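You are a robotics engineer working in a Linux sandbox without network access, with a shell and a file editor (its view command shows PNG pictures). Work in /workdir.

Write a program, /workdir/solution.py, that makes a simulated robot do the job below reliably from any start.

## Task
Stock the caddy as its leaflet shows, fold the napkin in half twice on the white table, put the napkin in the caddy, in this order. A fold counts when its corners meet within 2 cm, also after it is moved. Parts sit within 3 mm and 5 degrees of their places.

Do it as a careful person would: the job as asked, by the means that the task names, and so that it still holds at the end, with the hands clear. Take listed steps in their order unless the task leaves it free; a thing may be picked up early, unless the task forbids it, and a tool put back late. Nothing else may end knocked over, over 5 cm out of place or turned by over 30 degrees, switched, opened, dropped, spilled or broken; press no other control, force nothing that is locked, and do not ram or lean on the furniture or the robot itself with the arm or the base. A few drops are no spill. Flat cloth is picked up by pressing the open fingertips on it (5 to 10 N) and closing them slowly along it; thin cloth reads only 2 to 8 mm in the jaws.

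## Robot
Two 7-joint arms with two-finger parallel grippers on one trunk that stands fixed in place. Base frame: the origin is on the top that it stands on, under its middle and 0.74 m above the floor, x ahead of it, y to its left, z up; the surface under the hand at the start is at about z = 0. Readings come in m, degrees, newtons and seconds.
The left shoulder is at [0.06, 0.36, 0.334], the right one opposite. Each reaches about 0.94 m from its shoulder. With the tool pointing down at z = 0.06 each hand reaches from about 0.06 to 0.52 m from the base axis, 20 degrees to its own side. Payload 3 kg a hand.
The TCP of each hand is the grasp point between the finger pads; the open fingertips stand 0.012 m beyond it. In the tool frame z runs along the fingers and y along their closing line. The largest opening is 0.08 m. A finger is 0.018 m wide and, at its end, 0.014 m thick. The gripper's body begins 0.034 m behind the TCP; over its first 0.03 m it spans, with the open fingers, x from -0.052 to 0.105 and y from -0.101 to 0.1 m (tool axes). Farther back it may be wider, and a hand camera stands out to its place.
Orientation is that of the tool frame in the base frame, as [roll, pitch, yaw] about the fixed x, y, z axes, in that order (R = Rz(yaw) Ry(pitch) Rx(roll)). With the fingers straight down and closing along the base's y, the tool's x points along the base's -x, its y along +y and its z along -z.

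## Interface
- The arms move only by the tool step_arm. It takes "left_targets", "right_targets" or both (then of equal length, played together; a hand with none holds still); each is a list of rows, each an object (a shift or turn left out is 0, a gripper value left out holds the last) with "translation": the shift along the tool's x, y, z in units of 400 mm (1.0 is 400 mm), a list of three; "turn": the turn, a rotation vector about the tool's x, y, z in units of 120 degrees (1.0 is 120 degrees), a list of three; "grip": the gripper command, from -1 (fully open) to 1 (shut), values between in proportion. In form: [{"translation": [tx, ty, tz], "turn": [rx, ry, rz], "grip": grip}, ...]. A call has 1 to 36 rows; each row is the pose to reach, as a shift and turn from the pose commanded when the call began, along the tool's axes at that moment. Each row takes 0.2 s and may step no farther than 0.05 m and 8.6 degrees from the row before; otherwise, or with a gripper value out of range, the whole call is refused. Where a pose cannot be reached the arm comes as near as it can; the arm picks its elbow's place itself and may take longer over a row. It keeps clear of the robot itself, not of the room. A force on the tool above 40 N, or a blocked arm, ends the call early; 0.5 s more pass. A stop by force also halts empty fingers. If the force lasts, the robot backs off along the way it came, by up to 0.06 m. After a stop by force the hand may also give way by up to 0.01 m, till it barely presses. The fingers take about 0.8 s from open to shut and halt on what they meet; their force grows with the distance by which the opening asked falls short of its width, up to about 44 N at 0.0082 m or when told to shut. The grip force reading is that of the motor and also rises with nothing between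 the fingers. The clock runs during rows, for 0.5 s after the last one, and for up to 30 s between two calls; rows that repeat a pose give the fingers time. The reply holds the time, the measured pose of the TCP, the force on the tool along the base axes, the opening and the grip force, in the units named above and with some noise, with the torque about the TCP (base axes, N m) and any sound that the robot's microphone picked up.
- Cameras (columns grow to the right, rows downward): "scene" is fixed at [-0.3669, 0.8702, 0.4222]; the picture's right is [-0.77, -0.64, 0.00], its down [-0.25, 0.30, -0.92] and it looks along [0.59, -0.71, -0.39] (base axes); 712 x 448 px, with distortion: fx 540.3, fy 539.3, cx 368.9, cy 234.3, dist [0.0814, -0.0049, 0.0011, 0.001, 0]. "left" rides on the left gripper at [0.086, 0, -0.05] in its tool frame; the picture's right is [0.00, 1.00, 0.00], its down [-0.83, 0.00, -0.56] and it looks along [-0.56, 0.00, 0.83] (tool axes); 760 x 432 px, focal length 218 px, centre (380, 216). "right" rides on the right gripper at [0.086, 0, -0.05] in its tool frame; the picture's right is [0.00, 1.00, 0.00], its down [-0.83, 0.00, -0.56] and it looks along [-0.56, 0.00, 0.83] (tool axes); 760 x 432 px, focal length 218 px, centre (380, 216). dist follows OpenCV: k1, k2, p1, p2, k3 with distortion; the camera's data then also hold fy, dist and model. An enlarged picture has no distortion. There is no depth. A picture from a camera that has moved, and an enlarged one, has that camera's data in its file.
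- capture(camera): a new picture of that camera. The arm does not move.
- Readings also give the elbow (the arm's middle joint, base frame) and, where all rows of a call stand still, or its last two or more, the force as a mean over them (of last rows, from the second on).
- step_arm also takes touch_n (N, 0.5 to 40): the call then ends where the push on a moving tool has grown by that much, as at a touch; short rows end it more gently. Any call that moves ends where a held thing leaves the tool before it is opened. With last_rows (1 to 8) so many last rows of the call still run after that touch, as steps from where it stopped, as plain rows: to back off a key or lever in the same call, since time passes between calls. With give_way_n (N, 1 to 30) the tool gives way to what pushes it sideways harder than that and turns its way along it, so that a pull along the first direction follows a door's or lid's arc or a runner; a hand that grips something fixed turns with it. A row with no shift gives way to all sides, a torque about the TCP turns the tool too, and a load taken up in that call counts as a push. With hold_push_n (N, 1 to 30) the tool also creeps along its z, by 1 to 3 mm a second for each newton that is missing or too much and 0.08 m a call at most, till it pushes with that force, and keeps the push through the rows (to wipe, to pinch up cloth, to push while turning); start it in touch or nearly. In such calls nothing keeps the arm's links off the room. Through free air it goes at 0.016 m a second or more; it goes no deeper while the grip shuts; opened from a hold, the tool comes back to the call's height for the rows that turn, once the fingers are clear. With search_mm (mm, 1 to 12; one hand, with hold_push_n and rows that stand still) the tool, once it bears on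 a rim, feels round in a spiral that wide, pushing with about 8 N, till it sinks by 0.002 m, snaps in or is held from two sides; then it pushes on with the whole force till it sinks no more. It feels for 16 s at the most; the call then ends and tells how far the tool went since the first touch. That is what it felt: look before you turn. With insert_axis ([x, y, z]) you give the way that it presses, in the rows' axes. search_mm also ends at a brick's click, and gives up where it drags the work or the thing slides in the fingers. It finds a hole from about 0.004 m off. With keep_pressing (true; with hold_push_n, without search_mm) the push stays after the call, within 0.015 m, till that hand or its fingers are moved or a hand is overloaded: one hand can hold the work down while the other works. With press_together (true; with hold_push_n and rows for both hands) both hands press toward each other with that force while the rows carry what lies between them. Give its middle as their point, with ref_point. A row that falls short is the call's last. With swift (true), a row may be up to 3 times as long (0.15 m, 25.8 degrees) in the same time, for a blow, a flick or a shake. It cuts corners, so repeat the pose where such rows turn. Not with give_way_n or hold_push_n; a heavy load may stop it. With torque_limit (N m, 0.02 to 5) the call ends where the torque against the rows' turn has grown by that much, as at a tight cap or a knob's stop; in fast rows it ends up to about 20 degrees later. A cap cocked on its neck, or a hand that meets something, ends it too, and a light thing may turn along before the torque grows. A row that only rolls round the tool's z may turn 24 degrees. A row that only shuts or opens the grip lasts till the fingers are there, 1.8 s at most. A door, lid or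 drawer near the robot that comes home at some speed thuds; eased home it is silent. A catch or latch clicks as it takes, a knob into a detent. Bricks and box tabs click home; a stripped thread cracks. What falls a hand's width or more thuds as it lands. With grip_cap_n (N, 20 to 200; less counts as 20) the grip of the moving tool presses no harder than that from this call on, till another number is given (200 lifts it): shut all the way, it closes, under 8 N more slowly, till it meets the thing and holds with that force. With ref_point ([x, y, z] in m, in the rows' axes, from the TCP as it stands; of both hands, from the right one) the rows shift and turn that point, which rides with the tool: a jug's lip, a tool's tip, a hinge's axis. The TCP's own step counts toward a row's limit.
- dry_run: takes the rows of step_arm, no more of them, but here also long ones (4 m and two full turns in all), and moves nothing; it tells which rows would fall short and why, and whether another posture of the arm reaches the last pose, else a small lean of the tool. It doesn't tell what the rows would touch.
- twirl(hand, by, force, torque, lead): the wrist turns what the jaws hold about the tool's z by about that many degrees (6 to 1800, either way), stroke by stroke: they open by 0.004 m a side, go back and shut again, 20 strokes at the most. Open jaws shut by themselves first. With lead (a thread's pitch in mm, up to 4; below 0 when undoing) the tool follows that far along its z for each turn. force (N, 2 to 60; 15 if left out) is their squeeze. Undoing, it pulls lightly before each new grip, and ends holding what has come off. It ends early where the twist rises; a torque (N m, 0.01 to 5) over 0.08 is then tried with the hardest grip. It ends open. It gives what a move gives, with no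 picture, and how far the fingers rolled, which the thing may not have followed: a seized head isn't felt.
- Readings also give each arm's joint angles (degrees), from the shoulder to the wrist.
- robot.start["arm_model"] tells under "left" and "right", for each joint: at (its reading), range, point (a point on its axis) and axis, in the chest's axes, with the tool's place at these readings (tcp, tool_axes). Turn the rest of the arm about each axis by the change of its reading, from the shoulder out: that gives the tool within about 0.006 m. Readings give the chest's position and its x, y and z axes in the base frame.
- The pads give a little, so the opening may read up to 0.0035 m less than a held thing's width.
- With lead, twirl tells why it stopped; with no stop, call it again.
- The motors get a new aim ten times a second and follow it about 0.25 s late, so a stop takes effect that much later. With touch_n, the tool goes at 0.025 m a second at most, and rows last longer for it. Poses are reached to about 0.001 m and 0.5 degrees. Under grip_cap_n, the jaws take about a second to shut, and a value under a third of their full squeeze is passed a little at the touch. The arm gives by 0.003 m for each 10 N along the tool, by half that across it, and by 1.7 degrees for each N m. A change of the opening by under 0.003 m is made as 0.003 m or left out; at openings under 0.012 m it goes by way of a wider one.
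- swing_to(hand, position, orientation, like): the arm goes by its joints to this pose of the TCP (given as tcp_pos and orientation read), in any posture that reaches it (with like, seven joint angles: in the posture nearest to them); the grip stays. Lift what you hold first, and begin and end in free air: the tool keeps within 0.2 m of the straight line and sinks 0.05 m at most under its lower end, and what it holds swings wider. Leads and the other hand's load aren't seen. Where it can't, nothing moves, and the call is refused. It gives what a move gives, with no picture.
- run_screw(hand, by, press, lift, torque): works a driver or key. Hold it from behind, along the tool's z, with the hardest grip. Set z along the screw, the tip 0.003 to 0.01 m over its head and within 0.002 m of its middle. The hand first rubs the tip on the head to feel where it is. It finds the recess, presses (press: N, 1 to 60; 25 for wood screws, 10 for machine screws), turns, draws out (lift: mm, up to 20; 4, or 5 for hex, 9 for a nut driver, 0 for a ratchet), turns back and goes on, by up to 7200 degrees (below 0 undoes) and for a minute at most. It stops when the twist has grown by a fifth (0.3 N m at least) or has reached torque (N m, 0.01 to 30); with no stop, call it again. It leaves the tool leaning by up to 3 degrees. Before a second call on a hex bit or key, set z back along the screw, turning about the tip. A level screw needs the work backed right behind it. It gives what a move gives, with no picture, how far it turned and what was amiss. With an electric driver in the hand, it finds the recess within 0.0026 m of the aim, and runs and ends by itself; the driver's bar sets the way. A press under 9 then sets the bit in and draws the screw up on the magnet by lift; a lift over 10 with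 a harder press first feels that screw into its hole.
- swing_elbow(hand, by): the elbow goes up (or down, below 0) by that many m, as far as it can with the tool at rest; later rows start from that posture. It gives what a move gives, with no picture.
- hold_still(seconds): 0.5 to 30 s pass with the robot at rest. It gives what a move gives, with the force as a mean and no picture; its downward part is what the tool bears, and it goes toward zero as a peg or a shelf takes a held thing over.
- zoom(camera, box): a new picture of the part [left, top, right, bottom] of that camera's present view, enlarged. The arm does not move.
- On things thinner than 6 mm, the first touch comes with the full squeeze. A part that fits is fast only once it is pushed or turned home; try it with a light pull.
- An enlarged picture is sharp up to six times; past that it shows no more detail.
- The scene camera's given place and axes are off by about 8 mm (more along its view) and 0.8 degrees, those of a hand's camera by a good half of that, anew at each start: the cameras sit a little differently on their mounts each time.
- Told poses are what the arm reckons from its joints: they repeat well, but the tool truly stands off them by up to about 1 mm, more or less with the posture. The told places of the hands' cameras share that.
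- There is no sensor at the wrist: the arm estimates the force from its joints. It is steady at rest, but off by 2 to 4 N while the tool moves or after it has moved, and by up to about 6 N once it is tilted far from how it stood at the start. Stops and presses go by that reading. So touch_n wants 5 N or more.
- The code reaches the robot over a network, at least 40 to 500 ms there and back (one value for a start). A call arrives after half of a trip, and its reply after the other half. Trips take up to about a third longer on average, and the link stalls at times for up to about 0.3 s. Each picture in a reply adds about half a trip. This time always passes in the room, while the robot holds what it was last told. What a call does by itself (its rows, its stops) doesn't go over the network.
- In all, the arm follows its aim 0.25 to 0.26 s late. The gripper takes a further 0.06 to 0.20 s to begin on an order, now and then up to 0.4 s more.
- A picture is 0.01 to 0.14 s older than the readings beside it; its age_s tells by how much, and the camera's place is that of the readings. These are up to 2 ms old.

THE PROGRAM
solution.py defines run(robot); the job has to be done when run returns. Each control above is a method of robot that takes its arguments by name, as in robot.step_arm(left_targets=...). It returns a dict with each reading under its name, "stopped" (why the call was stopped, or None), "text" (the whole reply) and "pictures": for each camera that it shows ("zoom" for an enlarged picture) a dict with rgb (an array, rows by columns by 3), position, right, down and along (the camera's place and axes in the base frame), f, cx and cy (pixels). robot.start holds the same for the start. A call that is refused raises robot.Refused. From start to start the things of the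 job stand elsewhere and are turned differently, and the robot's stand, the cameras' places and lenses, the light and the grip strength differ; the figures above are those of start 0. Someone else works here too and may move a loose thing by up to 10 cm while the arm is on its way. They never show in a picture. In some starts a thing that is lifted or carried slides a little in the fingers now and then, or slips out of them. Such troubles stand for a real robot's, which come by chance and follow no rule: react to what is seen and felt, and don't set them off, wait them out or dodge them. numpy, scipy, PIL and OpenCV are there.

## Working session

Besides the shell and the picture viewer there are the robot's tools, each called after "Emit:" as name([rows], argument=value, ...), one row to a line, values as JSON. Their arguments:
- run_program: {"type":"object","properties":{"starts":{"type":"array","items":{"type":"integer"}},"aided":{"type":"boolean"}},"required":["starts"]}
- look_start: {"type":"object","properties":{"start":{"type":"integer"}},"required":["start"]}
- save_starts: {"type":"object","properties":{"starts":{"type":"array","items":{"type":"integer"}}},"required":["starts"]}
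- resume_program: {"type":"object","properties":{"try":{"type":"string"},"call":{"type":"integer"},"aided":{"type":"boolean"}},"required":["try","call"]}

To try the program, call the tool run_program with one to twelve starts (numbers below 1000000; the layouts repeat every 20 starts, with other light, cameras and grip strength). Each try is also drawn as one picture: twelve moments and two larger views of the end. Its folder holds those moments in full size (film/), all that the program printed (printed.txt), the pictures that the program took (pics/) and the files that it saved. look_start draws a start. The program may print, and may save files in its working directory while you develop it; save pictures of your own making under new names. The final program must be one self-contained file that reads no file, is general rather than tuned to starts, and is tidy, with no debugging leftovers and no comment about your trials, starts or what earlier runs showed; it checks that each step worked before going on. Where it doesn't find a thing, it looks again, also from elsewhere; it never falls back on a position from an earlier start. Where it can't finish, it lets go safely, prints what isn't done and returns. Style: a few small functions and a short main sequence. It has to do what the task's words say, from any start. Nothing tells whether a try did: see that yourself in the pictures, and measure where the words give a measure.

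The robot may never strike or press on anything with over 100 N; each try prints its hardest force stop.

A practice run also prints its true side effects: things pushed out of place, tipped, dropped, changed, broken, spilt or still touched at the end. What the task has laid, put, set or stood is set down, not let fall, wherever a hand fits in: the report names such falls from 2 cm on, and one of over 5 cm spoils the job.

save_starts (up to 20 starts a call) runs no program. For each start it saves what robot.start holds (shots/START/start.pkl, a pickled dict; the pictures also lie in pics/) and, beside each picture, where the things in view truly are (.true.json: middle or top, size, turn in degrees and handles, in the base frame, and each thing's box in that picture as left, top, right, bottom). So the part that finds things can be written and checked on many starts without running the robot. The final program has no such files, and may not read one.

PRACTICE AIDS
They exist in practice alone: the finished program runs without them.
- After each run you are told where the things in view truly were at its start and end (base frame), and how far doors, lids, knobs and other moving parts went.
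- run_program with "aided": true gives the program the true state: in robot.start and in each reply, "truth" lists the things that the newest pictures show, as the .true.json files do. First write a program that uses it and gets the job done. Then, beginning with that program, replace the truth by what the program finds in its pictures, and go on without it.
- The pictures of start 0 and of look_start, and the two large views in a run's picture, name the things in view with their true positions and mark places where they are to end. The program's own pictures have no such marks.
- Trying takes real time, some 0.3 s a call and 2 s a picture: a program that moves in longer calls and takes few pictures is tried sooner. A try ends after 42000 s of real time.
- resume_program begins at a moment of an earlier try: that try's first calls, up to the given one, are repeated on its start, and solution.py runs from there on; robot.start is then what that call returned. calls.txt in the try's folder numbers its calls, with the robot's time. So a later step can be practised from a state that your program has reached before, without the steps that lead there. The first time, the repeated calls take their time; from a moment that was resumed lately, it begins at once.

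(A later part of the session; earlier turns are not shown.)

```bash
cd /workdir && ls && wc -l src/* && cat src/60_cloth.py
```

```text
__pycache__
an.py
build.sh
chk.py
cones.py
cs.sh
dry.py
e.py
ev.sh
exp
final.sh
fv.py
jl.py
k1.py
k2.py
k3.py
k4.py
kin.py
leaf.py
lg.py
lg2.py
mont.py
names.py
nb.py
off.py
oh.py
oor.py
p.sh
pics
pr.sh
ps.py
pv.py
raw.py
rs.sh
runs
sh.sh
shots
show.py
slips.py
solution.py
sq.py
src
src_bak_ctx11
src_bak_ctx14
src_bak_ctx15
src_bak_ctx16
src_bak_ctx17
src_bak_ctx18
src_bak_ctx19
src_bak_ctx21
src_bak_ctx22
src_bak_r112
st.py
start0
strain.py
sub.py
t1.py
t16.py
t17.py
t18.py
t19.py
t2.py
t20.py
t21.py
t22.py
t23.py
t24.py
t25.py
t26.py
t27.py
t3.py
tools_truth.py
u1.py
u10.py
u11.py
u12.py
u13.py
u14.py
u15.py
u16.py
u17.py
u18.py
u19.py
u2.py
u20.py
u21.py
u22.py
u23.py
u24.py
u25.py
u3.py
u4.py
u5.py
u6.py
u7.py
u8.py
u9.py
v1.py
v2.py
var.sh
view
viz.py
  236 src/10_motion.py
   79 src/20_sight.py
   53 src/30_parts.py
  114 src/35_partsight.py
  238 src/40_stock.py
   94 src/50_clothsight.py
  527 src/60_cloth.py
   66 src/90_main.py
 1407 total


# ---------------------------------------------------------------- handling the napkin

# The part of the table that both hands reach, the heading along which they draw the cloth side by side,
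# and the bounds that they keep to while they work on it.
BENCH, AHEAD = np.array([0.38, -0.135]), 40
BOUNDS = np.float32([(0.12, -0.2), (0.3, -0.4), (0.78, -0.4), (0.78, -0.06), (0.54, -0.045), (0.54, 0.165),
                     (0.12, 0.165)])
BENCH_AXES = towards(np.array([AHEAD, AHEAD + 90]))
ASIDE = {"left": Pose(0.33, 0.14, 0.25, -45), "right": Pose(0.5, -0.5, 0.24, 0)}
OVERVIEW = Pose(0.51, -0.21, 0.29, 0, 30)
ALOFT = BENCH + (0.085, -0.01) @ BENCH_AXES, 0.35, AHEAD
TURNTABLE, STRIP_MIDDLE, STRIP_BEARING = np.array([0.36, -0.175]), np.array([0.42, -0.165]), 135
ANCHOR, LAUNCH, LAUNCH_BEARING = np.array([0.18, -0.04]), np.array([0.385, -0.01]), 80
# The right hand's way over the rim and into the tray's far corner, from the tray's middle and in the caddy's axes.
TOW = [Pose(0.03, 0.24, 0.03, 82, 10, 8), Pose(0.024, 0.17, 0.05, 82, 10), Pose(0.014, 0.04, 0.05, 76, 15),
       Pose(-0.004, -0.062, 0.04, 60, 20), Pose(-0.054, -0.076, 0.028, 50, 20, 5)]
SKIM, PLEAT, HANG, TAB = 0.019, 0.049, 0.145, 0.043
# The ranges of the sides, and how far the outline may stray from them, after each fold and in the tray.
STRIP, SQUARE = ((0.155, 0.176), (0.31, 0.35), 0.016), ((0.152, 0.18), (0.152, 0.18), 0.018)
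STOWED = (0.135, 0.19), (0.135, 0.19), 0.04
PATIENCE = 2400
OPEN_HAND = hand_points(WIDEST)


def bench(ahead, left):
    return BENCH + (ahead, left) @ BENCH_AXES


def see_napkin(arms):
    arms.swing("right", OVERVIEW)
    return Napkin(Chart(look(arms, BENCH, 0.28, 0), BENCH, 0.3, 0.002))


def see_tray(arms, caddy):
    """The napkin in or near the tray. The row of holes is left out of the picture, since the sauce is red too."""
    arms.move("right", Pose(*caddy.spot((0.06, 0.02)), 0.25, 0, 30))
    middle = caddy.spot(TRAY_MIDDLE)
    chart = Chart(look(arms, middle, 0.2, TRAY_FLOOR), middle, 0.2, TRAY_FLOOR + 0.004, 0.002)
    return Napkin(chart, caddy.beyond(chart.grid, np.array([0.16, 0.34]), (0.172, 0)) > 0, 0.18)


def eased(arms, hand, grasp):
    """Near its own shoulder an arm cannot press lightly, so the wrist is tipped away from it as far as needed."""
    outward = grasp.spot - arms.links[hand].shoulder
    tilt = 280 * max(0.445 - length(outward), 0) / np.cos(np.radians(grasp.yaw - heading(outward)))
    return grasp._replace(tilt=tilt)


def clear_of_left(arms, grasp):
    """Whether the right hand and forearm would keep off the left hand."""
    left, forearm = arms.pose("left"), np.linspace(arms.links["right"].shoulder, grasp.spot)
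    hands = [pose.place + pose.turn.apply(OPEN_HAND) for pose in (left, grasp)]
    return (cdist(*hands).min() > 0.06 and length(forearm - left.spot).min() > 0.115
            and length(grasp.spot - left.spot) > 0.205)


def workable(arms, hand, grasp):
    """Whether the hand has room for a pinch, at a spot where none has just failed."""
    links, alone = arms.links[hand], arms.gap("left") > 0.03
    spots = (grasp.place + grasp.turn.apply(OPEN_HAND))[:, :2]
    return (-14 < grasp.tilt < 37 and length(grasp.spot - links.shoulder) < 0.76
            and abs(wrapped(grasp.yaw - links.middle_yaw(grasp.spot))) < (155 if alone else 120)
            and all(length(grasp.spot - spot) > 0.05 for spot in arms.failed_spots[-4:])
            and all(cv2.pointPolygonTest(BOUNDS, spot, False) > 0 for spot in spots)
            and (alone or clear_of_left(arms, grasp)))


def first_workable(arms, hand, napkin, grasps):
    grasps = (eased(arms, hand, grasp) for grasp in grasps if napkin.bears(grasp))
    return next((grasp for grasp in grasps if workable(arms, hand, grasp)), None)


def check_hold(arms, hands):
    if not all(0.0011 < arms.gap(hand) < 0.02 for hand in hands):
        raise Trouble("the napkin is not between the fingers")


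def shut(arms, hands, rise, thickest):
    """Eases off the table and shuts the jaws. Where the cloth halts them early, they bite again."""
    gap = max(map(arms.gap, hands))
    arms.grip(hands, [gap, gap, gap / 2, 0], rises=rise)
    for wider in (0.004, 0.004, 0.008):
        loose = [hand for hand in hands if arms.now[hand + "_grasp_force"] < 13 or arms.gap(hand) > thickest]
        if loose:
            print('   reshut',[(h,arms.gap(h),arms.now[h+'_grasp_force']) for h in loose]) #DEBUG
            arms.grip(loose, [max(map(arms.gap, loose)) + wider])
            arms.grip(loose, [0])
    print('   pinch',*[(h,vu(arms.pose(h).spot),round(arms.pose(h).yaw),round(arms.pose(h).tilt),arms.gap(h),round(arms.now[h+'_grasp_force'])) for h in hands],round(arms.now['time_s'])) #DEBUG
    check_hold(arms, hands)


def straddle(step, gap):
    """The lean that puts the right fingertip so much lower than the left one."""
    return np.degrees(step / (gap + 0.014))


def stroke(arms, hands, widths, pinning=(0.0, 0.0), step=0.0):
    """Works the jaws through the widths with the fingertips pressed on the cloth. The pinning finger stays put."""
    gaps = np.r_[[widths[0]] * 4, np.linspace(*widths, int(np.ptp(widths) / 0.0036) + 2)]
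    shifts, leans = np.outer(gaps[0] - gaps, pinning) / 2, straddle(step, gaps) - straddle(step, gaps[0])
    down = arms.pose([*hands][-1]).turn.inv().apply(-UP).tolist()
    stopped = arms.grip(hands, gaps, shifts, 0.0, leans, hold_push_n=8, insert_axis=down)["stopped"]
    if stopped and "left the tool" not in stopped:
        raise Trouble(f"a pinch ended early: {stopped}")
    return stopped


def skimming(grasp):
    """The pose in which the fingertips pass just over cloth that lies at the grasp's height."""
    return grasp.shifted(up=SKIM + abs(grasp.tilt) / 10000)


def gather(arms, grasps, wide, thickest=0.006, **options):
    """Pushes up a pleat and takes hold of it."""
    arms.travel({hand: [skimming(grasp)] for hand, grasp in grasps.items()})
    for _ in range(3):
        stopped = stroke(arms, grasps, (wide, 0.013), **options)
        wide = max(map(arms.gap, grasps))
        if wide < 0.022:
            break
    shut(arms, grasps, 0.0015 if stopped else 0.004, thickest)


def hover(arms, grasps, gap):
    if None in grasps.values():
        raise Trouble("the napkin cannot be handled where it lies")
    for hand, grasp in grasps.items():
        arms.swing(hand, grasp.height(0.13))
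    arms.travel({hand: [grasp.height(0.045)] for hand, grasp in grasps.items()}, gap=gap)


def pinch(arms, grasps):
    arms.failed_spots += [grasp.spot for grasp in grasps.values() if grasp]
    hover(arms, grasps, PLEAT)
    gather(arms, grasps, PLEAT)
    arms.failed_spots.clear()


def trail(arms, ends, bearing, steps, **options):
    """Moves the cloth along the bearing by steps that are given as distances behind and above the ends."""
    arms.travel({hand: [end.shifted(-back * towards(bearing), up) for back, up in steps]
                 for hand, end in ends.items()}, **options)
    check_hold(arms, ends)


def lay_halves(arms, ends, bearing, hang=HANG):
    """Lays down cloth that hangs in two halves. A calm, shallow landing keeps their hems from tucking under."""
    trail(arms, ends, bearing, [(hang + 0.09, hang + 0.03)], speed=0.14, ease=3)
    landing = [(hang + 0.08, hang + 0.01), (hang - 0.03, hang - 0.03), (0.02, 0.012), (0, 0)]
    trail(arms, ends, bearing, landing, speed=0.11, ease=3)
    cz(arms,'landed') #DEBUG
    lay_over(arms, SIDE, bearing, 0.05)


def span(arms):
    return length(arms.pose("left").place - arms.pose("right").place)


def abreast(arms, middle, z, bearing, apart):
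    """Where both hands get when they move as one, to face the bearing on either side of a spot."""
    turn = wrapped(bearing + 90 - heading(arms.pose("left").spot - arms.pose("right").spot))
    return {hand: Pose(*(middle + side * apart / 2 * towards(bearing + 90)), z, arms.pose(hand).yaw + turn)
            for hand, side in SIDE.items()}


def lift(arms, middle, z, bearing, apart):
    """Raises both hands. They keep their distance while they turn to face the bearing."""
    left, right = map(arms.pose, SIDE)
    facing = wrapped(heading(left.spot - right.spot) - 90, bearing)
    halfway = abreast(arms, (left.spot + right.spot) / 4 + middle / 2, z / 2 + 0.04, (facing + bearing) / 2, apart)
    arms.travel({hand: [arms.pose(hand).shifted(up=0.06), halfway[hand], pose]
                 for hand, pose in abreast(arms, middle, z, bearing, apart).items()}, speed=0.16, ease=3)
    check_hold(arms, SIDE)


def hold_apart(arms, apart, **options):
    arms.travel({hand: [pose] for hand, pose in abreast(arms, *ALOFT, apart).items()}, **options)


def pull_taut(arms):
    """Lifts the cloth and parts the hands till they feel it, then slackens a little."""
    lift(arms, *ALOFT, np.clip(0.225, span(arms) - 0.015, span(arms)))
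    hold_apart(arms, 0.44, speed=0.02, touch_n=7)
    print('   taut %.3f'%span(arms),[round(float(arms.now[h+'_ft_force'][:2]@BENCH_AXES[1])) for h in SIDE]) #DEBUG
    hold_apart(arms, span(arms) - 0.007)


def shake(arms):
    arms.travel({hand: [pose] + [pose.shifted(up=0.06), pose.shifted(up=-0.06)] * 4 + [pose] * 5
                 for hand, pose in abreast(arms, *ALOFT, span(arms) - 0.008).items()}, speed=0.7, swift=True)
    hold_apart(arms, span(arms) + 0.008)


def lay_out(arms, z, releasing):
    """Swings the cloth's lower edge out and draws it towards the robot. A wide hold lands high and aslant."""
    apart = span(arms)
    slant = np.interp(apart, (0.305, 0.335), (0, 1))
    bearing, hang = AHEAD + 18 * slant, 0.265 - 0.05 * slant
    end = bench(0.11 * slant - 0.115, -0.167 - 0.075 * slant) + apart / 2 * towards(bearing + 90)
    landing = [(hang, hang + 0.04), (hang - 0.04, hang - 0.025), (0.02, 0.012), (0, 0)]
    trail(arms, abreast(arms, end, 0.052 if slant else z, bearing, apart), bearing + 180, landing, speed=0.18)
    lay_over(arms, releasing, bearing + 180, 0.035)
    let_go(arms, releasing)


def lay_over(arms, hands, bearing, sweep):
    """The jaws open, and the rear finger tips the standing pleat over ahead."""
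    shifts = np.outer([0.005, 0.015, 0.025, (0.015 + sweep) / 2, sweep], towards(bearing))
    arms.grip(hands, [0.02, 0.04, 0.04, 0.04, 0.04], shifts, [0, 0, 0.002, 0.008, 0.02])


def let_go(arms, hands):
    """Sets down what the hands hold and raises them."""
    holding = [hand for hand in hands if arms.gap(hand) < 0.03]
    astray = {hand: arms.pose(hand) for hand in holding if max(arms.pose(hand)[1:3]) > 0.08}
    with suppress(Trouble):
        arms.travel({hand: [pose._replace(y=min(pose.y, 0.05), z=0.06)] for hand, pose in astray.items()}, speed=0.12)
    if holding:
        arms.grip(holding, [0.04], rises=0.004)
    low = {hand: arms.pose(hand) for hand in hands if arms.pose(hand).z < 0.12}
    outward = np.clip(max([0, *((BENCH - pose.spot) @ BENCH_AXES[0] - 0.05 for pose in low.values())]), 0, 0.08)
    arms.travel({hand: [pose.height(0.05)] for hand, pose in low.items() if pose.z < 0.04})
    with suppress(Trouble):
        arms.travel({hand: [pose.shifted(up=0.04), pose.shifted(outward * BENCH_AXES[0]).height(0.15)]
                     for hand, pose in low.items()}, gap=WIDEST)


def stand_back(arms):
    """Frees both hands and takes the left one out of the picture."""
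    let_go(arms, SIDE)
    way = ASIDE["left"].spot - arms.pose("left").spot
    with suppress(Trouble):
        if span(arms) < 0.2:
            arms.move("left", arms.pose("left").shifted(0.45 * way, 0.03))
    if length(arms.pose("left").place - ASIDE["left"].place) > 0.01:
        arms.swing("left", ASIDE["left"])


def edge_grasps(hand, edges, score, turns=(0, 180)):
    """Pinches that close along the outline, the best first."""
    return [Pose(*(edge.spot + 0.015 * towards(edge.inward)), 0,
                 (edge.inward if hand == "left" else wrapped(edge.inward, 60, 180)) + turn)
            for edge in sorted(edges, key=score, reverse=True) for turn in turns]


def draw_out(arms, heaped):
    """Trails the cloth over the table from the left hand. A heap first hangs, so that its lowest corner comes last."""
    yaw = AHEAD - 90
    route = [arms.pose("left").height(0.07)]
    if heaped:
        far = Pose(*bench(0.01, -0.165), 0.475, yaw).leaning(AHEAD + 90, 25)
        arms.move("left", route.pop().height(0.13), far.shifted(0.015 * BENCH_AXES[1]))
        arms.move("left", far, speed=0.01)
    route += [Pose(*bench(0.115, 0.22), 0.09, yaw), Pose(*bench(0.135, 0.27), 0.08, yaw - 20)]
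    arms.move("left", *route, speed=0.14)
    check_hold(arms, ["left"])


def corner_grasps(hand, napkin, tip):
    """Pinches along the hems next to a corner. They keep off a curled one, which a finger would crease for good."""
    least = 0.028 if tip.merit > FLAT_CORNER else 0.065
    return edge_grasps(hand, [edge for edge in napkin.edges if 0 < length(edge.spot - tip.spot) - least < 0.037],
                       lambda edge: edge.merit - 4 * length(edge.spot - tip.spot))


def hem_grasps(hand, napkin, end, bearing):
    """Pinches across a hem near one end, and likewise farther off a curled corner."""
    insets = np.arange(0.016 if napkin.flat_corner(end) else 0.046, 0.066, 0.004)
    spots = napkin.nearest(end - SIDE[hand] * np.outer(insets, towards(bearing)))
    return [Pose(*(spot + depth * towards(bearing + 90)), 0, bearing - 180)
            for depth, spot in product((0.034, 0.05, 0.065), spots)]


def first_hold(arms, napkin):
    """A corner for the left hand, the leftmost one if the cloth lies open, or else an outlying piece of hem."""
    pull = BENCH_AXES[1] * (0 if napkin.heaped else 3)
    tips = sorted((tip for tip in napkin.tips if tip.merit > 0.2), key=lambda tip: -tip.merit - tip.spot @ pull)
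    depths = (0.04, 0.044, 0.048, 0.052) if napkin.area < 0.3 * CLOTH ** 2 else ()
    across = [Pose(*(tip.spot + depth * towards(tip.inward)), 0, tip.inward + turn)
              for tip, depth, turn in product(tips, depths, (0, 180))]
    beside = [grasp for tip in tips for grasp in corner_grasps("left", napkin, tip)]
    hems = edge_grasps("left", napkin.edges, lambda edge: edge.merit + 2 * length(edge.spot - napkin.middle))
    return first_workable(arms, "left", napkin, across + beside + hems)


def second_hold(arms, napkin):
    """A piece of hem by a corner next to the held one. Near the opposite corner, the halves would hang together."""
    held = arms.pose("left").spot
    farthest = min(length(napkin.outline - held).max() - 0.07, CLOTH)
    corners = [tip.spot for tip in napkin.tips if tip.merit > 0.3 and 0.22 < length(tip.spot - held) < farthest]

    def score(edge):
        away = length(edge.spot - held)
        by_corner = any(length(edge.spot - corner) < 0.06 for corner in corners)
        return edge.merit + 0.3 * by_corner - 5 * max(away - farthest, 0.24 - away, 0)

    edges = [edge for edge in napkin.edges if length(edge.spot - held) > 0.215]
    return first_workable(arms, "right", napkin, edge_grasps("right", edges, score, [0]))


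def take_second_hold(arms):
    """The right hand tries another hem if it gets nothing or more than one ply."""
    grasp = second_hold(arms, see_napkin(arms))
    with suppress(Trouble):
        pinch(arms, {"right": grasp})
        if arms.gap("right") < 0.0025:
            return
        arms.failed_spots.append(grasp.spot)
    let_go(arms, ["right"])
    pinch(arms, {"right": second_hold(arms, see_napkin(arms))})


def next_corner(arms, napkin):
    """A pinch at the corner where the hem from the left hand's corner ends, if that lies bare."""
    held, grasps = arms.pose("left").spot, []
    for tip in sorted(napkin.tips, key=lambda tip: -heading(tip.spot - held)):
        if tip.merit > 0.05 and 0.2 < length(tip.spot - held) < 0.325 and heading(tip.spot - held) > -35:
            if tip.merit < FLAT_CORNER:
                grasps += hem_grasps("right", napkin, tip.spot, heading(held - tip.spot))
            grasps += corner_grasps("right", napkin, tip)
    return first_workable(arms, "right", napkin, grasps)


def shake_out(arms, napkin):
    """The left hand keeps a corner. Laid out with any piece of hem, the cloth bares the next corner for the right.
    Raising that corner turns the cloth over, and the left hand turns after it so as not to wring it."""
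    arms.swing("right", ASIDE["right"])
    pinch(arms, {"left": first_hold(arms, napkin)})
    draw_out(arms, napkin.heaped)
    arms.failed_spots.append(arms.pose("left").spot)
    take_second_hold(arms)
    pull_taut(arms)
    shake(arms)
    lay_out(arms, 0.05, ["right"])
    arms.move("left", Pose(*ANCHOR, 0.05, -10).leaning(90, 10), speed=0.1)
    pinch(arms, {"right": next_corner(arms, see_napkin(arms))})
    pull_taut(arms)
    if span(arms) > 0.23:
        arms.move("left", arms.pose("left")._replace(yaw=AHEAD - 255))
    shake(arms)
    lay_out(arms, 0.022, SIDE)


def slide(arms, start, end, turn):
    """The left hand presses on the napkin at one spot and slides it to another, turning it on the way."""
    grasp = Pose(*start, 0, -60 - turn / 2)
    arms.swing("right", ASIDE["right"])
    hover(arms, {"left": grasp}, 0.07)
    arms.move("left", skimming(grasp))
    arms.grip(["left"], [0.07] * 5, hold_push_n=8)
    pivot = Pose(*TURNTABLE, arms.pose("left").z, grasp.yaw)
    turned = pivot._replace(yaw=grasp.yaw + turn)
    arms.move("left", pivot, turned, turned.shifted(end - TURNTABLE), speed=0.05, hold_push_n=8)
    print('   slid',vu(start),vu(end),round(turn)) #DEBUG


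def far_hems(napkin):
    """The ends of each stretch of hem that faces away from the robot. A short one goes on past its tucked corner."""
    for right, left in napkin.sides():
        bearing, long = heading(left - right), length(left - right)
        merit = np.mean([napkin.weave(spot, bearing) for spot in napkin.nearest(np.linspace(right, left, 7)[1:-1])])
        if merit > 0.25 and 0.16 < long < 0.36 and abs(wrapped(bearing - AHEAD - 80)) < 40:
            for extra in np.outer(np.arange(5 if long < 0.26 else 1), 0.02 * towards(bearing)):
                yield (right, left + extra) if napkin.flat_corner(right) else (right - extra, left)


def hem_holds(arms, napkin):
    """A pinch for each hand near the ends of the far hem, or None."""
    for right, left in [] if napkin.heaped else far_hems(napkin):
        grasps = {hand: first_workable(arms, hand, napkin, hem_grasps(hand, napkin, end, heading(left - right)))
                  for hand, end in (("right", right), ("left", left))}
        if all(grasps.values()) and length(grasps["left"].spot - grasps["right"].spot) > 0.205:
            print('   hem',vu(right),vu(left),int(1000*length(left-right))) #DEBUG
            return grasps
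    return None


def shape(napkin, ahead, across, stray, bearing=AHEAD):
    """The napkin's corners, if it lies as a rectangle with its sides in those ranges, else None."""
    corners = napkin.frame(bearing)
    sides, (least, most) = length(np.roll(corners, -1, 0) - corners), np.transpose([ahead, across] * 2)
    strays = [*length(napkin.nearest(corners) - corners),
              *(abs(cv2.pointPolygonTest(np.float32(corners), spot, True)) for spot in napkin.outline)]
    if (sides>least-0.05).all(): print('   shape',np.round(1000*sides).astype(int).tolist(),np.round(1000*np.array(strays[:4])).astype(int).tolist(),round(1000*max(strays[4:])),'dg',round(1000*float(np.diff(length(corners[:2]-corners[2:]))[0]))) #DEBUG
    return corners if np.all((least < sides) & (sides < most)) and max(strays) < stray else None


def lying(arms, *shaped):
    """Stands back and gives the napkin's corners, provided that it lies smooth and has that shape."""
    stand_back(arms)
    napkin = see_napkin(arms)
    corners = shape(napkin, *shaped)
    if corners is None or not napkin.smooth(corners):
        raise Trouble("the napkin does not lie straight")
    return corners


def right_way_round(napkin, corners):
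    """Two opposite corners of the cloth curl easily. They end between and under the plies if these hems end alike."""
    return napkin.red_edged(*corners[1:3]) == napkin.red_edged(*corners[2:])


def spread(arms):
    """Shakes the napkin out, then smooths it by its far hem till it lies square. Gives its corners."""
    smoothed = 0
    for _ in range(12):
        stand_back(arms)
        napkin = see_napkin(arms)
        corners = shape(napkin, (0.278, 0.335), (0.316, 0.342), 0.008 + 0.002 * smoothed)
        if smoothed >= 2 and corners is not None and right_way_round(napkin, corners):
            return corners
        grasps = hem_holds(arms, napkin) if smoothed < 5 else None
        if not grasps and (arms.now["time_s"] > PATIENCE or not first_hold(arms, napkin)):
            break
        with suppress(Trouble):
            if grasps:
                pinch(arms, grasps)
                pull_taut(arms)
                lay_out(arms, 0.022, SIDE)
            else:
                smoothed = 0
                shake_out(arms, napkin)
            smoothed += 1
    raise Trouble("the napkin would not lie open")


def crosswise(corners):
    return heading(corners[2:].sum(0) - corners[:2].sum(0))


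def fold_first(arms, corners):
    """Lifted by the middles of two opposite hems, the napkin hangs in halves and is laid down so."""
    grasps = {}
    for hand, near, far in (("right", *corners[:2]), ("left", *corners[:1:-1])):
        along, left = towards(heading(far - near) + np.array([0, 90]))
        grasp = Pose(*(far - CLOTH / 2 * along - SIDE[hand] * 0.014 * left), 0, heading(-left))
        grasps[hand] = eased(arms, hand, grasp)
    pinch(arms, grasps)
    apart = span(arms) + 0.003
    lift(arms, bench(0.03, -0.025), HANG + 0.05, AHEAD, apart)
    shot(arms,'hang1') #DEBUG
    lay_halves(arms, abreast(arms, bench(-0.072, -0.022), 0.022, AHEAD, apart), AHEAD + 180)


def brush(arms, starts, way):
    """The fingertips pass close over the cloth, which pushes curls and rucks out over its edge."""
    arms.travel({hand: [arms.pose(hand).shifted(up=0.03), skimming(start).shifted(up=0.04), skimming(start)]
                 for hand, start in starts.items()}, gap=0.014)
    arms.travel({hand: [skimming(start).shifted(way)] for hand, start in starts.items()}, speed=0.08)
    cz(arms,'brushed') #DEBUG


def turn_end_over(arms, runs, bearing):
    """Takes the held end through an arc, each hand by its run, and leans the hands so that the hem falls ahead."""
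    arc = towards(np.arange(30, 181, 25)) * (-0.5, 1) + (0.5, 0)
    arms.travel({hand: [arms.pose(hand)._replace(z=0.025 + 0.005 * share + 0.1 * rise, lean=0).shifted(share * run)
                        .leaning(bearing, 16 * min(1, 1.2 * share)) for share, rise in arc]
                 for hand, run in runs.items()}, speed=0.12)
    check_hold(arms, SIDE)
    cz(arms,'down') #DEBUG
    arms.grip(SIDE, [0.04])
    arms.travel({hand: [arms.pose(hand).shifted(0.06 * towards(bearing), 0.006)] for hand in SIDE}, speed=0.1)
    cz(arms,'swept') #DEBUG


def fold_second(arms, corners):
    """Both hands take the right end by its corners, turn it over, set it down low and brush it flat."""
    bearing = crosswise(corners)
    left, along = towards(bearing), towards(heading(corners[1] - corners[0]))
    near = Pose(*(corners[0] + 0.022 * along + (TAB - 0.0285) * left), 0, bearing - 90, 0, 2)
    grasps = {"right": near, "left": near.shifted(0.125 * along)._replace(tilt=33)}
    runs = {"right": corners[3] - corners[0], "left": corners[2] - corners[1]}
    for hand in grasps:
        arms.swing(hand, grasps[hand].shifted(0.035 * SIDE[hand] * along, 0.115))
    arms.travel({hand: [grasp.height(0.045)] for hand, grasp in grasps.items()}, gap=0.057)
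    gather(arms, grasps, 0.057, pinning=left)
    cz(arms,'pinched') #DEBUG
    turn_end_over(arms, {hand: run + (0.006 - 2 * TAB) * left + 0.005 * along for hand, run in runs.items()}, bearing)
    ends = {hand: grasps[hand].shifted(run) for hand, run in runs.items()}
    for _ in range(2):
        brush(arms, {hand: end.shifted(-0.115 * left, -0.0005) for hand, end in ends.items()}, 0.135 * left)
    arms.travel({hand: [end.height(0.06), end.shifted(-0.1 * left).height(0.15)] for hand, end in ends.items()},
                gap=WIDEST)


def take_closed_corner(arms):
    """All plies are joined where the creases meet, so they follow a pull there without shifting on each other."""
    for depth in (0.031, 0.038, 0.034, 0.042):
        corners = lying(arms, *SQUARE)
        tip = corners[corners[:, 1].argmin()]
        inward = heading(corners.mean(0) - tip)
        grasps = {"right": eased(arms, "right", Pose(*(tip + depth * towards(inward)), 0, inward))}
        hover(arms, grasps, 0.052)
        with suppress(Trouble):
            return gather(arms, grasps, 0.052, 0.014)
    raise Trouble("the folded napkin could not be picked up")


def stow(arms, caddy):
    """Draws the folded napkin low over the caddy's rim into the tray."""
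    take_closed_corner(arms)
    shot(arms,'pinch3'); report(arms,'pinch') #DEBUG
    route = [Pose(*caddy.spot(TRAY_MIDDLE + pose.spot), pose.z, caddy.angle + pose.yaw, *pose[4:]) for pose in TOW]
    arms.move("right", arms.pose("right").height(0.025), *route[:2], speed=0.07)
    check_hold(arms, ["right"])
    report(arms,'gate') #DEBUG
    arms.move("right", *route[2:], speed=0.07)
    report(arms,'in') #DEBUG
    arms.grip(["right"], [0.02, 0.04], rises=[0.001, 0.003])
    arms.move("right", arms.pose("right").shifted(up=0.05), Pose(*caddy.spot(), 0.2, 30, 20, 5))


def fetch(arms, caddy):
    """The right hand brings the napkin to the bench from in or near the caddy."""
    napkin, standing = see_tray(arms, caddy), {part: caddy.seat(part) for part in PARTS}
    depths = ndimage.distance_transform_edt(napkin.mask)[napkin.mask]
    for spot, yaw in product(napkin.spots[np.argsort(-depths)[::25]], (0, -25)):
        grasp = eased(arms, "right", Pose(*spot, TRAY_FLOOR * (caddy.beyond(spot) < 0), yaw))
        if grasp.tilt < 36 and clearance(grasp.shifted(up=0.014), OPEN_HAND, caddy, standing) > 0.003:
            break
    else:
        raise Trouble("the napkin cannot be handled where it lies")
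    arms.move("right", grasp.height(0.25), grasp.height(0.05), gap=PLEAT)
    gather(arms, {"right": grasp}, PLEAT)
    arms.move("right", grasp.height(0.33), Pose(*BENCH, 0.3, 0), Pose(*bench(0, 0.03), 0.05, 0), speed=0.14)
```

```bash
cd /workdir && cat src/50_clothsight.py && cat src/90_main.py
```

```text
# ---------------------------------------------------------------- seeing the napkin

CLOTH, CHECKS, FLAT_CORNER = 0.33, 0.029, 0.25
Edge = namedtuple("Edge", "spot inward merit")


class Napkin:
    """The checked cloth as it lies in a chart. Its outline runs anticlockwise."""

    def __init__(self, chart, within=True, faintest=0.09):
        red, yellow, brightness = np.moveaxis(chart.shades, 2, 0)
        dye = red - 0.6 * np.maximum(yellow, 0)
        table = (dye < 0.15) & (yellow < 0.3) & (brightness > -0.9) & (chart.rgb.max(-1) < 250)
        self.chart, dye = chart, within * (dye - (np.median(dye[table]) if table.any() else 0))
        patches, count = ndimage.label(closed(opened(dye > faintest, 1), 10))
        checks = ndimage.sum_labels(dye > 0.5, patches, np.arange(count + 1))
        if checks[1:].max(initial=0) < 1000:
            raise Trouble("the napkin is not in sight")
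        self.mask = ndimage.binary_fill_holes(patches == 1 + checks[1:].argmax())
        self.outline = chart.outline(self.mask)
        self.spots, self.shade = chart.grid[self.mask], chart.logs[self.mask][:, 1]
        self.area, self.middle = len(self.spots) * chart.step ** 2, self.spots.mean(0)
        self.heaped = self.area < 0.53 * CLOTH ** 2

    def nearest(self, spots):
        return self.outline[length(self.outline - spots[..., None, :]).argmin(-1)]

    def weave(self, spot, bearing):
        """How clearly the checks near a spot run along and across the bearing, as they do along a hem."""
        near = length(self.spots - spot) < 0.045
        spots, shade = self.spots[near][::3], self.shade[near][::3]
        bearings = bearing + np.arange(-9, 10, 3)
        waves = [np.exp(2j * np.pi / CHECKS * spots @ towards(bearings + side).T) for side in (0, 90)]
        return np.abs((shade - shade.mean()) @ waves).min(0).max() / (len(shade) * shade.std())

    @cached_property
    def tips(self):
        """The outline's sharp points. The merit is high at the cloth's own corners, where they lie flat."""
        around = towards(np.arange(0, 360, 5)) * np.array([0.02, 0.028, 0.036])[:, None, None]
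        covered = self.chart.read(self.mask, self.outline[:, None, None] + around)
        angles = 360 * covered.mean((1, 2))
        tips = []
        for index in np.argsort(angles)[:np.sum(angles < 150)]:
            spot, inward = self.outline[index], heading(around[covered[index]].sum(0))
            if all(length(spot - tip.spot) > 0.03 for tip in tips):
                tips.append(Edge(spot, inward, self.weave(spot, inward + 45) - abs(angles[index] - 88) / 150))
        return tips

    @cached_property
    def edges(self):
        """Spots all along the outline. The merit is high at hems and low at folds."""
        chords = np.roll(self.outline, -30, 0) - np.roll(self.outline, 30, 0)
        return [Edge(spot, heading(chord) + 90, self.weave(spot, heading(chord)))
                for spot, chord in zip(self.outline[::8], chords[::8])]

    def flat_corner(self, spot):
        return any(tip.merit > FLAT_CORNER and length(tip.spot - spot) < 0.02 for tip in self.tips)

    def sides(self):
        """Both ends of each straight stretch of the outline, the longest first."""
        ends = cv2.approxPolyDP(np.float32(self.outline), 0.025, True)[:, 0].astype(float)
        return sorted(zip(ends, np.roll(ends, -1, 0)), key=lambda side: -length(side[1] - side[0]))

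    def bears(self, grasp):
        """Whether both fingertips would stand on cloth."""
        pads = np.array(list(product((-0.007, 0.007), (-0.029, -0.02, 0.02, 0.029))))
        return self.chart.read(self.mask, grasp.spot + pads @ towards(grasp.yaw + np.array([0, 90]))).all()

    def red_edged(self, first, last):
        """Whether the print runs out in a narrow red strip along this hem. At the opposite hem it does not."""
        spots, inward = self.nearest(np.linspace(first, last)[5:-5]), towards(heading(last - first) + 90)
        outer, inner = (self.chart.read(self.chart.logs[..., 1], spots + depth * inward) for depth in (0.009, 0.024))
        return outer.mean() > inner.mean()

    def smooth(self, corners):
        """Whether the checks run undisturbed near all of these corners."""
        return all(self.weave(corner + 0.05 * towards(heading(corners.mean(0) - corner)),
                              heading(corners[1] - corners[0])) > 0.26 for corner in corners)

    def frame(self, bearing):
        """The corners where four lines along its edges meet, anticlockwise from the near right one."""
        middle, size, angle = cv2.minAreaRect(np.float32(self.outline))
        shares = (self.outline - middle) @ towards(np.array([angle, angle + 90])).T / size
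        sectors = angle + heading(shares.T)
        lines = []
        for outward in wrapped(angle, bearing, 90) + np.array([180, 270, 0, 90]):
            aside = np.abs(wrapped(sectors - outward))
            edge = np.float32(1000 * self.outline[aside < max(40, np.sort(aside)[10])])
            way, through = cv2.fitLine(edge, cv2.DIST_HUBER, 0, 0, 0).reshape(2, 2) / 1000
            lines.append(np.cross(at(through, 1), at(way, 0)))
        corners = np.cross(lines, np.roll(lines, -1, 0))
        return corners[:, :2] / corners[:, 2:]


# ---------------------------------------------------------------- the job

def fold_napkin(arms):
    """Leaves the napkin folded twice, with the corner where its creases meet turned towards the caddy."""
    fold_first(arms, spread(arms))
    corners = lying(arms, *STRIP)
    slide(arms, corners.mean(0), STRIP_MIDDLE, wrapped(STRIP_BEARING - crosswise(corners)))
    fold_second(arms, lying(arms, *STRIP))
    corners = lying(arms, *SQUARE)
    slide(arms, corners.mean(0), LAUNCH, wrapped(LAUNCH_BEARING - heading(corners.mean(0) - corners[0])))
    stand_back(arms)


def check_tray(arms, caddy):
    corners = shape(see_tray(arms, caddy), *STOWED, caddy.angle)
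    if corners is None or caddy.beyond(corners, TRAY_SIZE, TRAY_MIDDLE).max() > 0.015:
        raise Trouble("the napkin does not lie neatly in the tray")


def withdraw(arms):
    """Frees the hands. By the caddy, the right one rises straight and clear of the bottles before it opens wide."""
    right = arms.pose("right")
    if right.y < -0.3 and arms.gap("left") > 0.03:
        arms.grip(["right"], [max(arms.gap("right"), 0.04)])
        arms.move("right", right.height(max(right.z, 0.22)))
    stand_back(arms)


def bring_back(arms, caddy):
    """Gets the napkin onto the bench again. If it does not show there, it is looked for by the caddy."""
    withdraw(arms)
    with suppress(Trouble):
        if see_napkin(arms).outline[:, 1].min() > -0.38:
            return
    fetch(arms, caddy)


def serve_napkin(arms, caddy):
    for tries_left in range(9, -1, -1):
        try:
            fold_napkin(arms)
            caddy = survey(arms, [], caddy)[0]
            stow(arms, caddy)
            return check_tray(arms, caddy)
        except Trouble:
            if not tries_left or arms.now["time_s"] > PATIENCE:
                raise
        with suppress(Trouble):
            bring_back(arms, caddy)


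def run(robot):
    arms, undone = Arms(robot), "the caddy is not fully stocked, and the napkin is neither folded nor put in"
    try:
        arms.swing("left", ASIDE["left"])
        caddy = stock_caddy(arms)
        undone = "the napkin does not lie folded twice in the caddy"
        arms.move("right", arms.pose("right").height(0.22), gap=WIDEST)
        serve_napkin(arms, caddy)
        print("Done: the caddy is stocked and the folded napkin lies in it.")
    except Trouble as trouble:
        with suppress(Trouble):
            withdraw(arms)
        print(f"Not done: {undone}, because {trouble}.")
```

```bash
cd /workdir && cat src/10_motion.py && cat u25.py && cat final.sh build.sh && cat exp/e27.py | head -120
```

```text
"""Stocks the table caddy as its leaflet shows, folds the napkin in half twice and lays it in the caddy."""
from collections import namedtuple
from contextlib import suppress
from functools import cached_property
from itertools import product

import cv2
import numpy as np
from scipy import ndimage
from scipy.optimize import least_squares
from scipy.spatial.distance import cdist
from scipy.spatial.transform import Rotation

SIDE = {"left": 1, "right": -1}
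UP = np.array([0.0, 0.0, 1.0])
WIDEST = 0.08
FLIP = Rotation.from_euler("y", 180, degrees=True)


class Trouble(Exception):
    """A step did not work."""


def at(spot, z):
    return np.array([spot[0], spot[1], z], float)


def towards(degrees):
    angle = np.radians(degrees)
    return np.stack([np.cos(angle), np.sin(angle)], -1)


def heading(vector):
    return np.degrees(np.arctan2(vector[1], vector[0]))


def length(vector):
    return np.linalg.norm(vector, axis=-1)


def wrapped(degrees, middle=0.0, period=360.0):
    return (degrees - middle + period / 2) % period - period / 2 + middle


# ---------------------------------------------------------------- arms

class Pose(namedtuple("Pose", "x y z yaw tilt lean", defaults=(0.0, 0.0))):
    """Fingers down. Yaw 0 has the camera on the robot's side, tilt raises the camera, lean tips the hand sideways."""

    @classmethod
    def of(cls, place, turn):
        return cls(*place, *(turn * FLIP).as_euler("xyz", degrees=True)[::-1])

    @property
    def place(self):
        return np.array(self[:3])

    @property
    def spot(self):
        return np.array(self[:2])

    @property
    def turn(self):
        return Rotation.from_euler("xyz", [self.lean, self.tilt, self.yaw], degrees=True) * FLIP

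    def height(self, z):
        return self._replace(z=z)

    def shifted(self, across=(0.0, 0.0), up=0.0):
        return self._replace(x=self.x + across[0], y=self.y + across[1], z=self.z + up)

    def leaning(self, bearing, angle):
        """The same place, with the wrist tipped by that angle towards the bearing."""
        tipping = Rotation.from_rotvec(at(angle * towards(bearing + 90), 0), degrees=True)
        return Pose.of(self.place, tipping * self.turn)


class Linkage:
    """One arm's kinematics, to tell beforehand what posture a move leads to."""

    def __init__(self, hand, start):
        self.side = SIDE[hand]
        self.model = {key: np.array(value) for key, value in start["arm_model"][hand].items()}
        self.chest = np.array(start["chest position"]), np.array(start["chest axes"]).T
        self.shoulder = (self.chest[0] + self.chest[1] @ self.model["point"][0])[:2]

    def forward(self, joints):
        model, (shift, turn), axes, points = self.model, self.chest, [], []
        spins = Rotation.from_rotvec(model["axis"] * (joints - model["at"])[:, None], degrees=True).as_matrix()
        for axis, point, spin in zip(model["axis"], model["point"], spins):
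            axes.append(turn @ axis)
            points.append(turn @ point + shift)
            shift, turn = shift + turn @ (point - spin @ point), turn @ spin
        return turn @ model["tcp"] + shift, turn @ model["tool_axes"].T, np.array(axes), np.array(points)

    def solve(self, joints, pose, rounds=3):
        joints, place, turn = np.array(joints, float), pose.place, pose.turn.as_matrix()
        for _ in range(rounds):
            tcp, tool, axes, points = self.forward(joints)
            miss = np.r_[place - tcp, Rotation.from_matrix(turn @ tool.T).as_rotvec()]
            slope = np.vstack([np.cross(axes, tcp - points).T, axes.T])
            step = np.degrees(slope.T @ np.linalg.solve(slope @ slope.T + 1e-5 * np.eye(6), miss))
            joints += step / max(1.0, np.abs(step).max() / 20)
        return joints

    def middle_yaw(self, spot):
        return heading(spot - self.shoulder) + self.side * self.model["range"][6].mean()

    def unwound(self, pose):
        """The same pose with its yaw counted the way round that the wrist can turn."""
        return pose._replace(yaw=wrapped(pose.yaw, self.middle_yaw(pose.spot)))

    def easy_posture(self, pose):
        """Joint angles for a pose with the elbow straight up."""
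        pose, bearing = self.unwound(pose), heading(pose.spot - self.shoulder)
        joints = np.array([-self.side * bearing, 10, 0, 120, 0, 50, self.side * (pose.yaw - bearing)])
        for _ in range(4):
            joints[0], joints[2] = joints[0] + joints[2] / 2, joints[2] / 2
            joints = self.solve(joints, pose, 5)
        return joints

    def follows(self, joints, poses, spare=-6.0):
        """Whether the arm gets through the poses with its joints off their ends and its elbow tucked in."""
        low, high = self.model["range"].T
        for pose in poses:
            joints = self.solve(joints, pose)
            tcp, _, _, points = self.forward(joints)
            if (length(tcp - pose.place) > 0.003 or min(*(joints - low), *(high - joints)) < spare
                    or self.side * (points[3][1] - self.shoulder[1]) > 0.17):
                return False
        return True


def between(routes, speed=0.2, ease=1):
    """Cuts routes of equally many poses, one for each hand, into rows. Changes of pace take ease rows."""
    routes = np.array(routes, float).swapaxes(0, 1)
    rows = [routes[0]] * (ease - 1)
    for first, last in zip(routes, routes[1:]):
        step = last - first
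        turn = np.hypot(np.abs(step[:, 3]) + np.abs(step[:, 5]), step[:, 4])
        count = int(max(length(step[:, :3]).max() / (0.2 * speed), turn.max() / 7.5)) + 1
        rows += [first + step * (row + 1) / count for row in range(count)]
    rows += [routes[-1]] * (ease - 1)
    rows = [np.mean(rows[row:row + ease], 0) for row in range(len(rows) - ease + 1)]
    return [[Pose(*pose) for pose in track] for track in np.swapaxes(rows, 0, 1)]


class Arms:
    """The robot's controls in base coordinates, with its newest readings."""

    def __init__(self, robot):
        self.robot = robot
        self.now = dict(robot.start)
        self.links = {hand: Linkage(hand, robot.start) for hand in SIDE}
        self.mount = np.zeros(6)
        self.failed_spots = []

    def call(self, name, **arguments):
        try:
            reply = getattr(self.robot, name)(**arguments)
        except self.robot.Refused as refusal:
            raise Trouble(f"{name} was refused: {refusal}") from None
        self.now.update(reply)
        return reply

    def pose(self, hand):
        turn = Rotation.from_euler("xyz", self.now[hand + "_orientation"], degrees=True)
        return self.links[hand].unwound(Pose.of(self.now[hand + "_tcp_pos"], turn))

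    def gap(self, hand):
        return self.now[hand + "_finger_gap"]

    def rows(self, hand, poses, gaps):
        here = self.pose(hand)
        back = here.turn.inv()
        rows = [{"translation": (back.apply(pose.place - here.place) / 0.4).tolist(),
                 "turn": ((back * pose.turn).as_rotvec(degrees=True) / 120).tolist()} for pose in poses]
        for row, gap in zip(rows, gaps):
            row["grip"] = float(np.clip(1 - 2 * gap / WIDEST, -1, 1))
        return rows

    def prepare(self, hand, track):
        """Makes sure that the arm can follow the track, if need be by raising an elbow that has drifted aside."""
        if not self.links[hand].follows(self.now[hand + "_joint angles"], track):
            self.call("swing_elbow", hand=hand, by=0.1)
            print('   elbow',hand,np.round(self.now[hand + "_joint angles"]).astype(int).tolist()) #DEBUG
            if not self.links[hand].follows(self.now[hand + "_joint angles"], track):
                raise Trouble(f"the {hand} arm cannot make a move safely")

    def travel(self, routes, speed=0.2, ease=1, gap=None, **options):
        """Takes the hands together through their poses on straight lines."""
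        if not routes:
            return None
        lines = [[self.pose(hand), *map(self.links[hand].unwound, route)] for hand, route in routes.items()]
        tracks = dict(zip(routes, between(lines, speed, ease)))
        for hand, track in tracks.items():
            self.prepare(hand, track)
        for first in range(0, len(track), 36):
            reply = self.call("step_arm", **options, **{
                hand + "_targets": self.rows(hand, track[first:first + 36], [] if gap is None else [gap])
                for hand, track in tracks.items()})
            if "out of reach" in reply["text"] or reply["stopped"] and "touch_n" not in options:
                raise Trouble(f"a move ended early: {reply['stopped'] or 'out of reach'}")
            if reply["stopped"]:
                break
        return reply

    def move(self, hand, *route, **options):
        return self.travel({hand: route}, **options)

    def settle(self, hand, *route, **options):
        """A move that takes out what the arm falls short by at its end."""
        if len(route) > 1 or length(self.pose(hand).place - route[0].place) > 0.002:
            self.move(hand, *route, **options)
        for _ in range(2):
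            if length(self.pose(hand).spot - route[-1].spot) > 0.0004:
                self.move(hand, route[-1])

    def swing(self, hand, pose):
        """Goes through free air by the joints, which also brings the elbow back up, or else on a straight line."""
        try:
            self.call("swing_to", hand=hand, position=pose.place.tolist(),
                      orientation=pose.turn.as_euler("xyz", degrees=True).tolist(),
                      like=self.links[hand].easy_posture(pose).tolist())
        except Trouble:
            self.move(hand, pose)
        if length(self.pose(hand).place - pose.place) > 0.01:
            raise Trouble(f"the {hand} arm did not get where it was sent")

    def grip(self, hands, gaps, shifts=0.0, rises=0.0, leans=0.0, **options):
        """Works the jaws, a row for each gap, with a small move of the hand to go with each."""
        moves = np.zeros((len(gaps), 6))
        moves[:, :2], moves[:, 2], moves[:, 5] = shifts, rises, leans
        return self.call("step_arm", **options, **{
            hand + "_targets": self.rows(hand, [Pose(*pose) for pose in self.pose(hand) + moves], gaps)
            for hand in hands})
from an import *
R=[]
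for run in sys.argv[1:]:
  S=states(run)
  for st in sorted({s[0] for s in S}):
    if st==87: continue
    d=f'runs/{run}_start{st}'; L=pickle.load(open(d+'/log.pkl','rb'))
    M=[m for m in pickle.load(open(d+'/meta.pkl','rb')) if m[1]!='survey']; P=pinches(d); cur=None
    for s,j,k,pf,now,c in S:
        if s!=st or c is None or k!='spread': continue
        nx=M[j+1][0] if j+1<len(M) else 1e9
        ps=[(h,g) for i,h,g,gap in P if M[j][0]<=i<nx]; a=Fake(now); hs={h for h,g in ps}
        if a.gap('left')>0.03:
            try: n=napk(s,pf)
            except Trouble: continue
            if cur: cur['end']=n.area/CLOTH**2; R.append(cur); cur=None
            if hs=={'left'}: cur=dict(s=s,j=j,A=n.area/CLOTH**2,d=1000*length(c[:,:2]-ps[0][1].spot).min(),u=1000*(ps[0][1].spot-n.middle)@BENCH_AXES[1],v=1000*(ps[0][1].spot-n.middle)@BENCH_AXES[0],stage=0,gap=0)
        elif cur:
            cur['gap']=1000*a.gap('left')
            cur['stage']=max(cur['stage'],(4 if ps else 3) if length(a.pose('left').spot-ANCHOR)<0.01 else 2 if ps else 1)
pickle.dump(R,open('view/R.pkl','wb'))
def show(name,f):
    X=[r for r in R if f(r)]
    print(f'{name:28s} n={len(X):3d} stages',[sum(r['stage']==k for r in X) for k in range(5)],'good',sum(r['end']>0.65 for r in X))
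show('first',lambda r:r['j']==0)
for lo,hi in((0,.27),(.27,.4),(.4,.53)):
    show(f'A {lo}-{hi} corner',lambda r:r['j'] and lo<r['A']<hi and r['d']<55)
    show(f'A {lo}-{hi} hem',lambda r:r['j'] and lo<r['A']<hi and r['d']>=55)
show('heap gap<2.4',lambda r:r['j'] and r['A']<.53 and 0<r['gap']<2.45)
show('heap gap>2.4',lambda r:r['j'] and r['A']<.53 and r['gap']>2.45)
show('open left',lambda r:r['A']>.53 and r['u']>0)
show('open right',lambda r:r['A']>.53 and r['u']<0)
for r in R:
    if r['A']>.53: print({k:round(v,2) if k in('A','end','gap') else round(v) for k,v in r.items()})
#!/bin/bash
cat src/[0-9]*.py | grep -v '#DEBUG' > solution.py && python3 -m py_compile solution.py && python3 names.py solution.py; wc -l solution.py; awk 'length>120' solution.py; date
#!/bin/bash
cat src/[0-9]*.py exp/dev.py "$@" > solution.py && python3 -m py_compile solution.py && date
def main(a):
    global CAP
    CAP=1400
    _run(a.robot)
def tag(name,before,after=None):
    f=globals()[name]
    def g(a,*x,**k):
        old=KIND[0]; KIND[0]=before or old
        try: r=f(a,*x,**k)
        except Trouble: KIND[0]='retry' if before!='survey' else old; raise
        KIND[0]=after or old
        if name=='stock_caddy': print('MOUNT',a.mount.round(5).tolist(),a.now['time_s'])
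        if name=='check_tray': print('TIME',a.now['time_s'])
        return r
    globals()[name]=g
tag('stock_caddy','survey','spread'); tag('spread','spread','spread'); tag('fold_first',None,'fold1'); tag('fold_second',None,'fold2'); tag('survey','survey'); tag('stow','fold3','tray'); tag('check_tray','tray'); tag('bring_back','fetch')
_see=see_napkin
def see_napkin(a):
    n=_see(a); print("   A%.2f"%(n.area/CLOTH**2),a.now['time_s'])
    if KIND[0]!='spread': report(a,KIND[0])
    return n
_tray=see_tray
def see_tray(a,c):
    n=_tray(a,c); report(a,'TRAY'); return n
```

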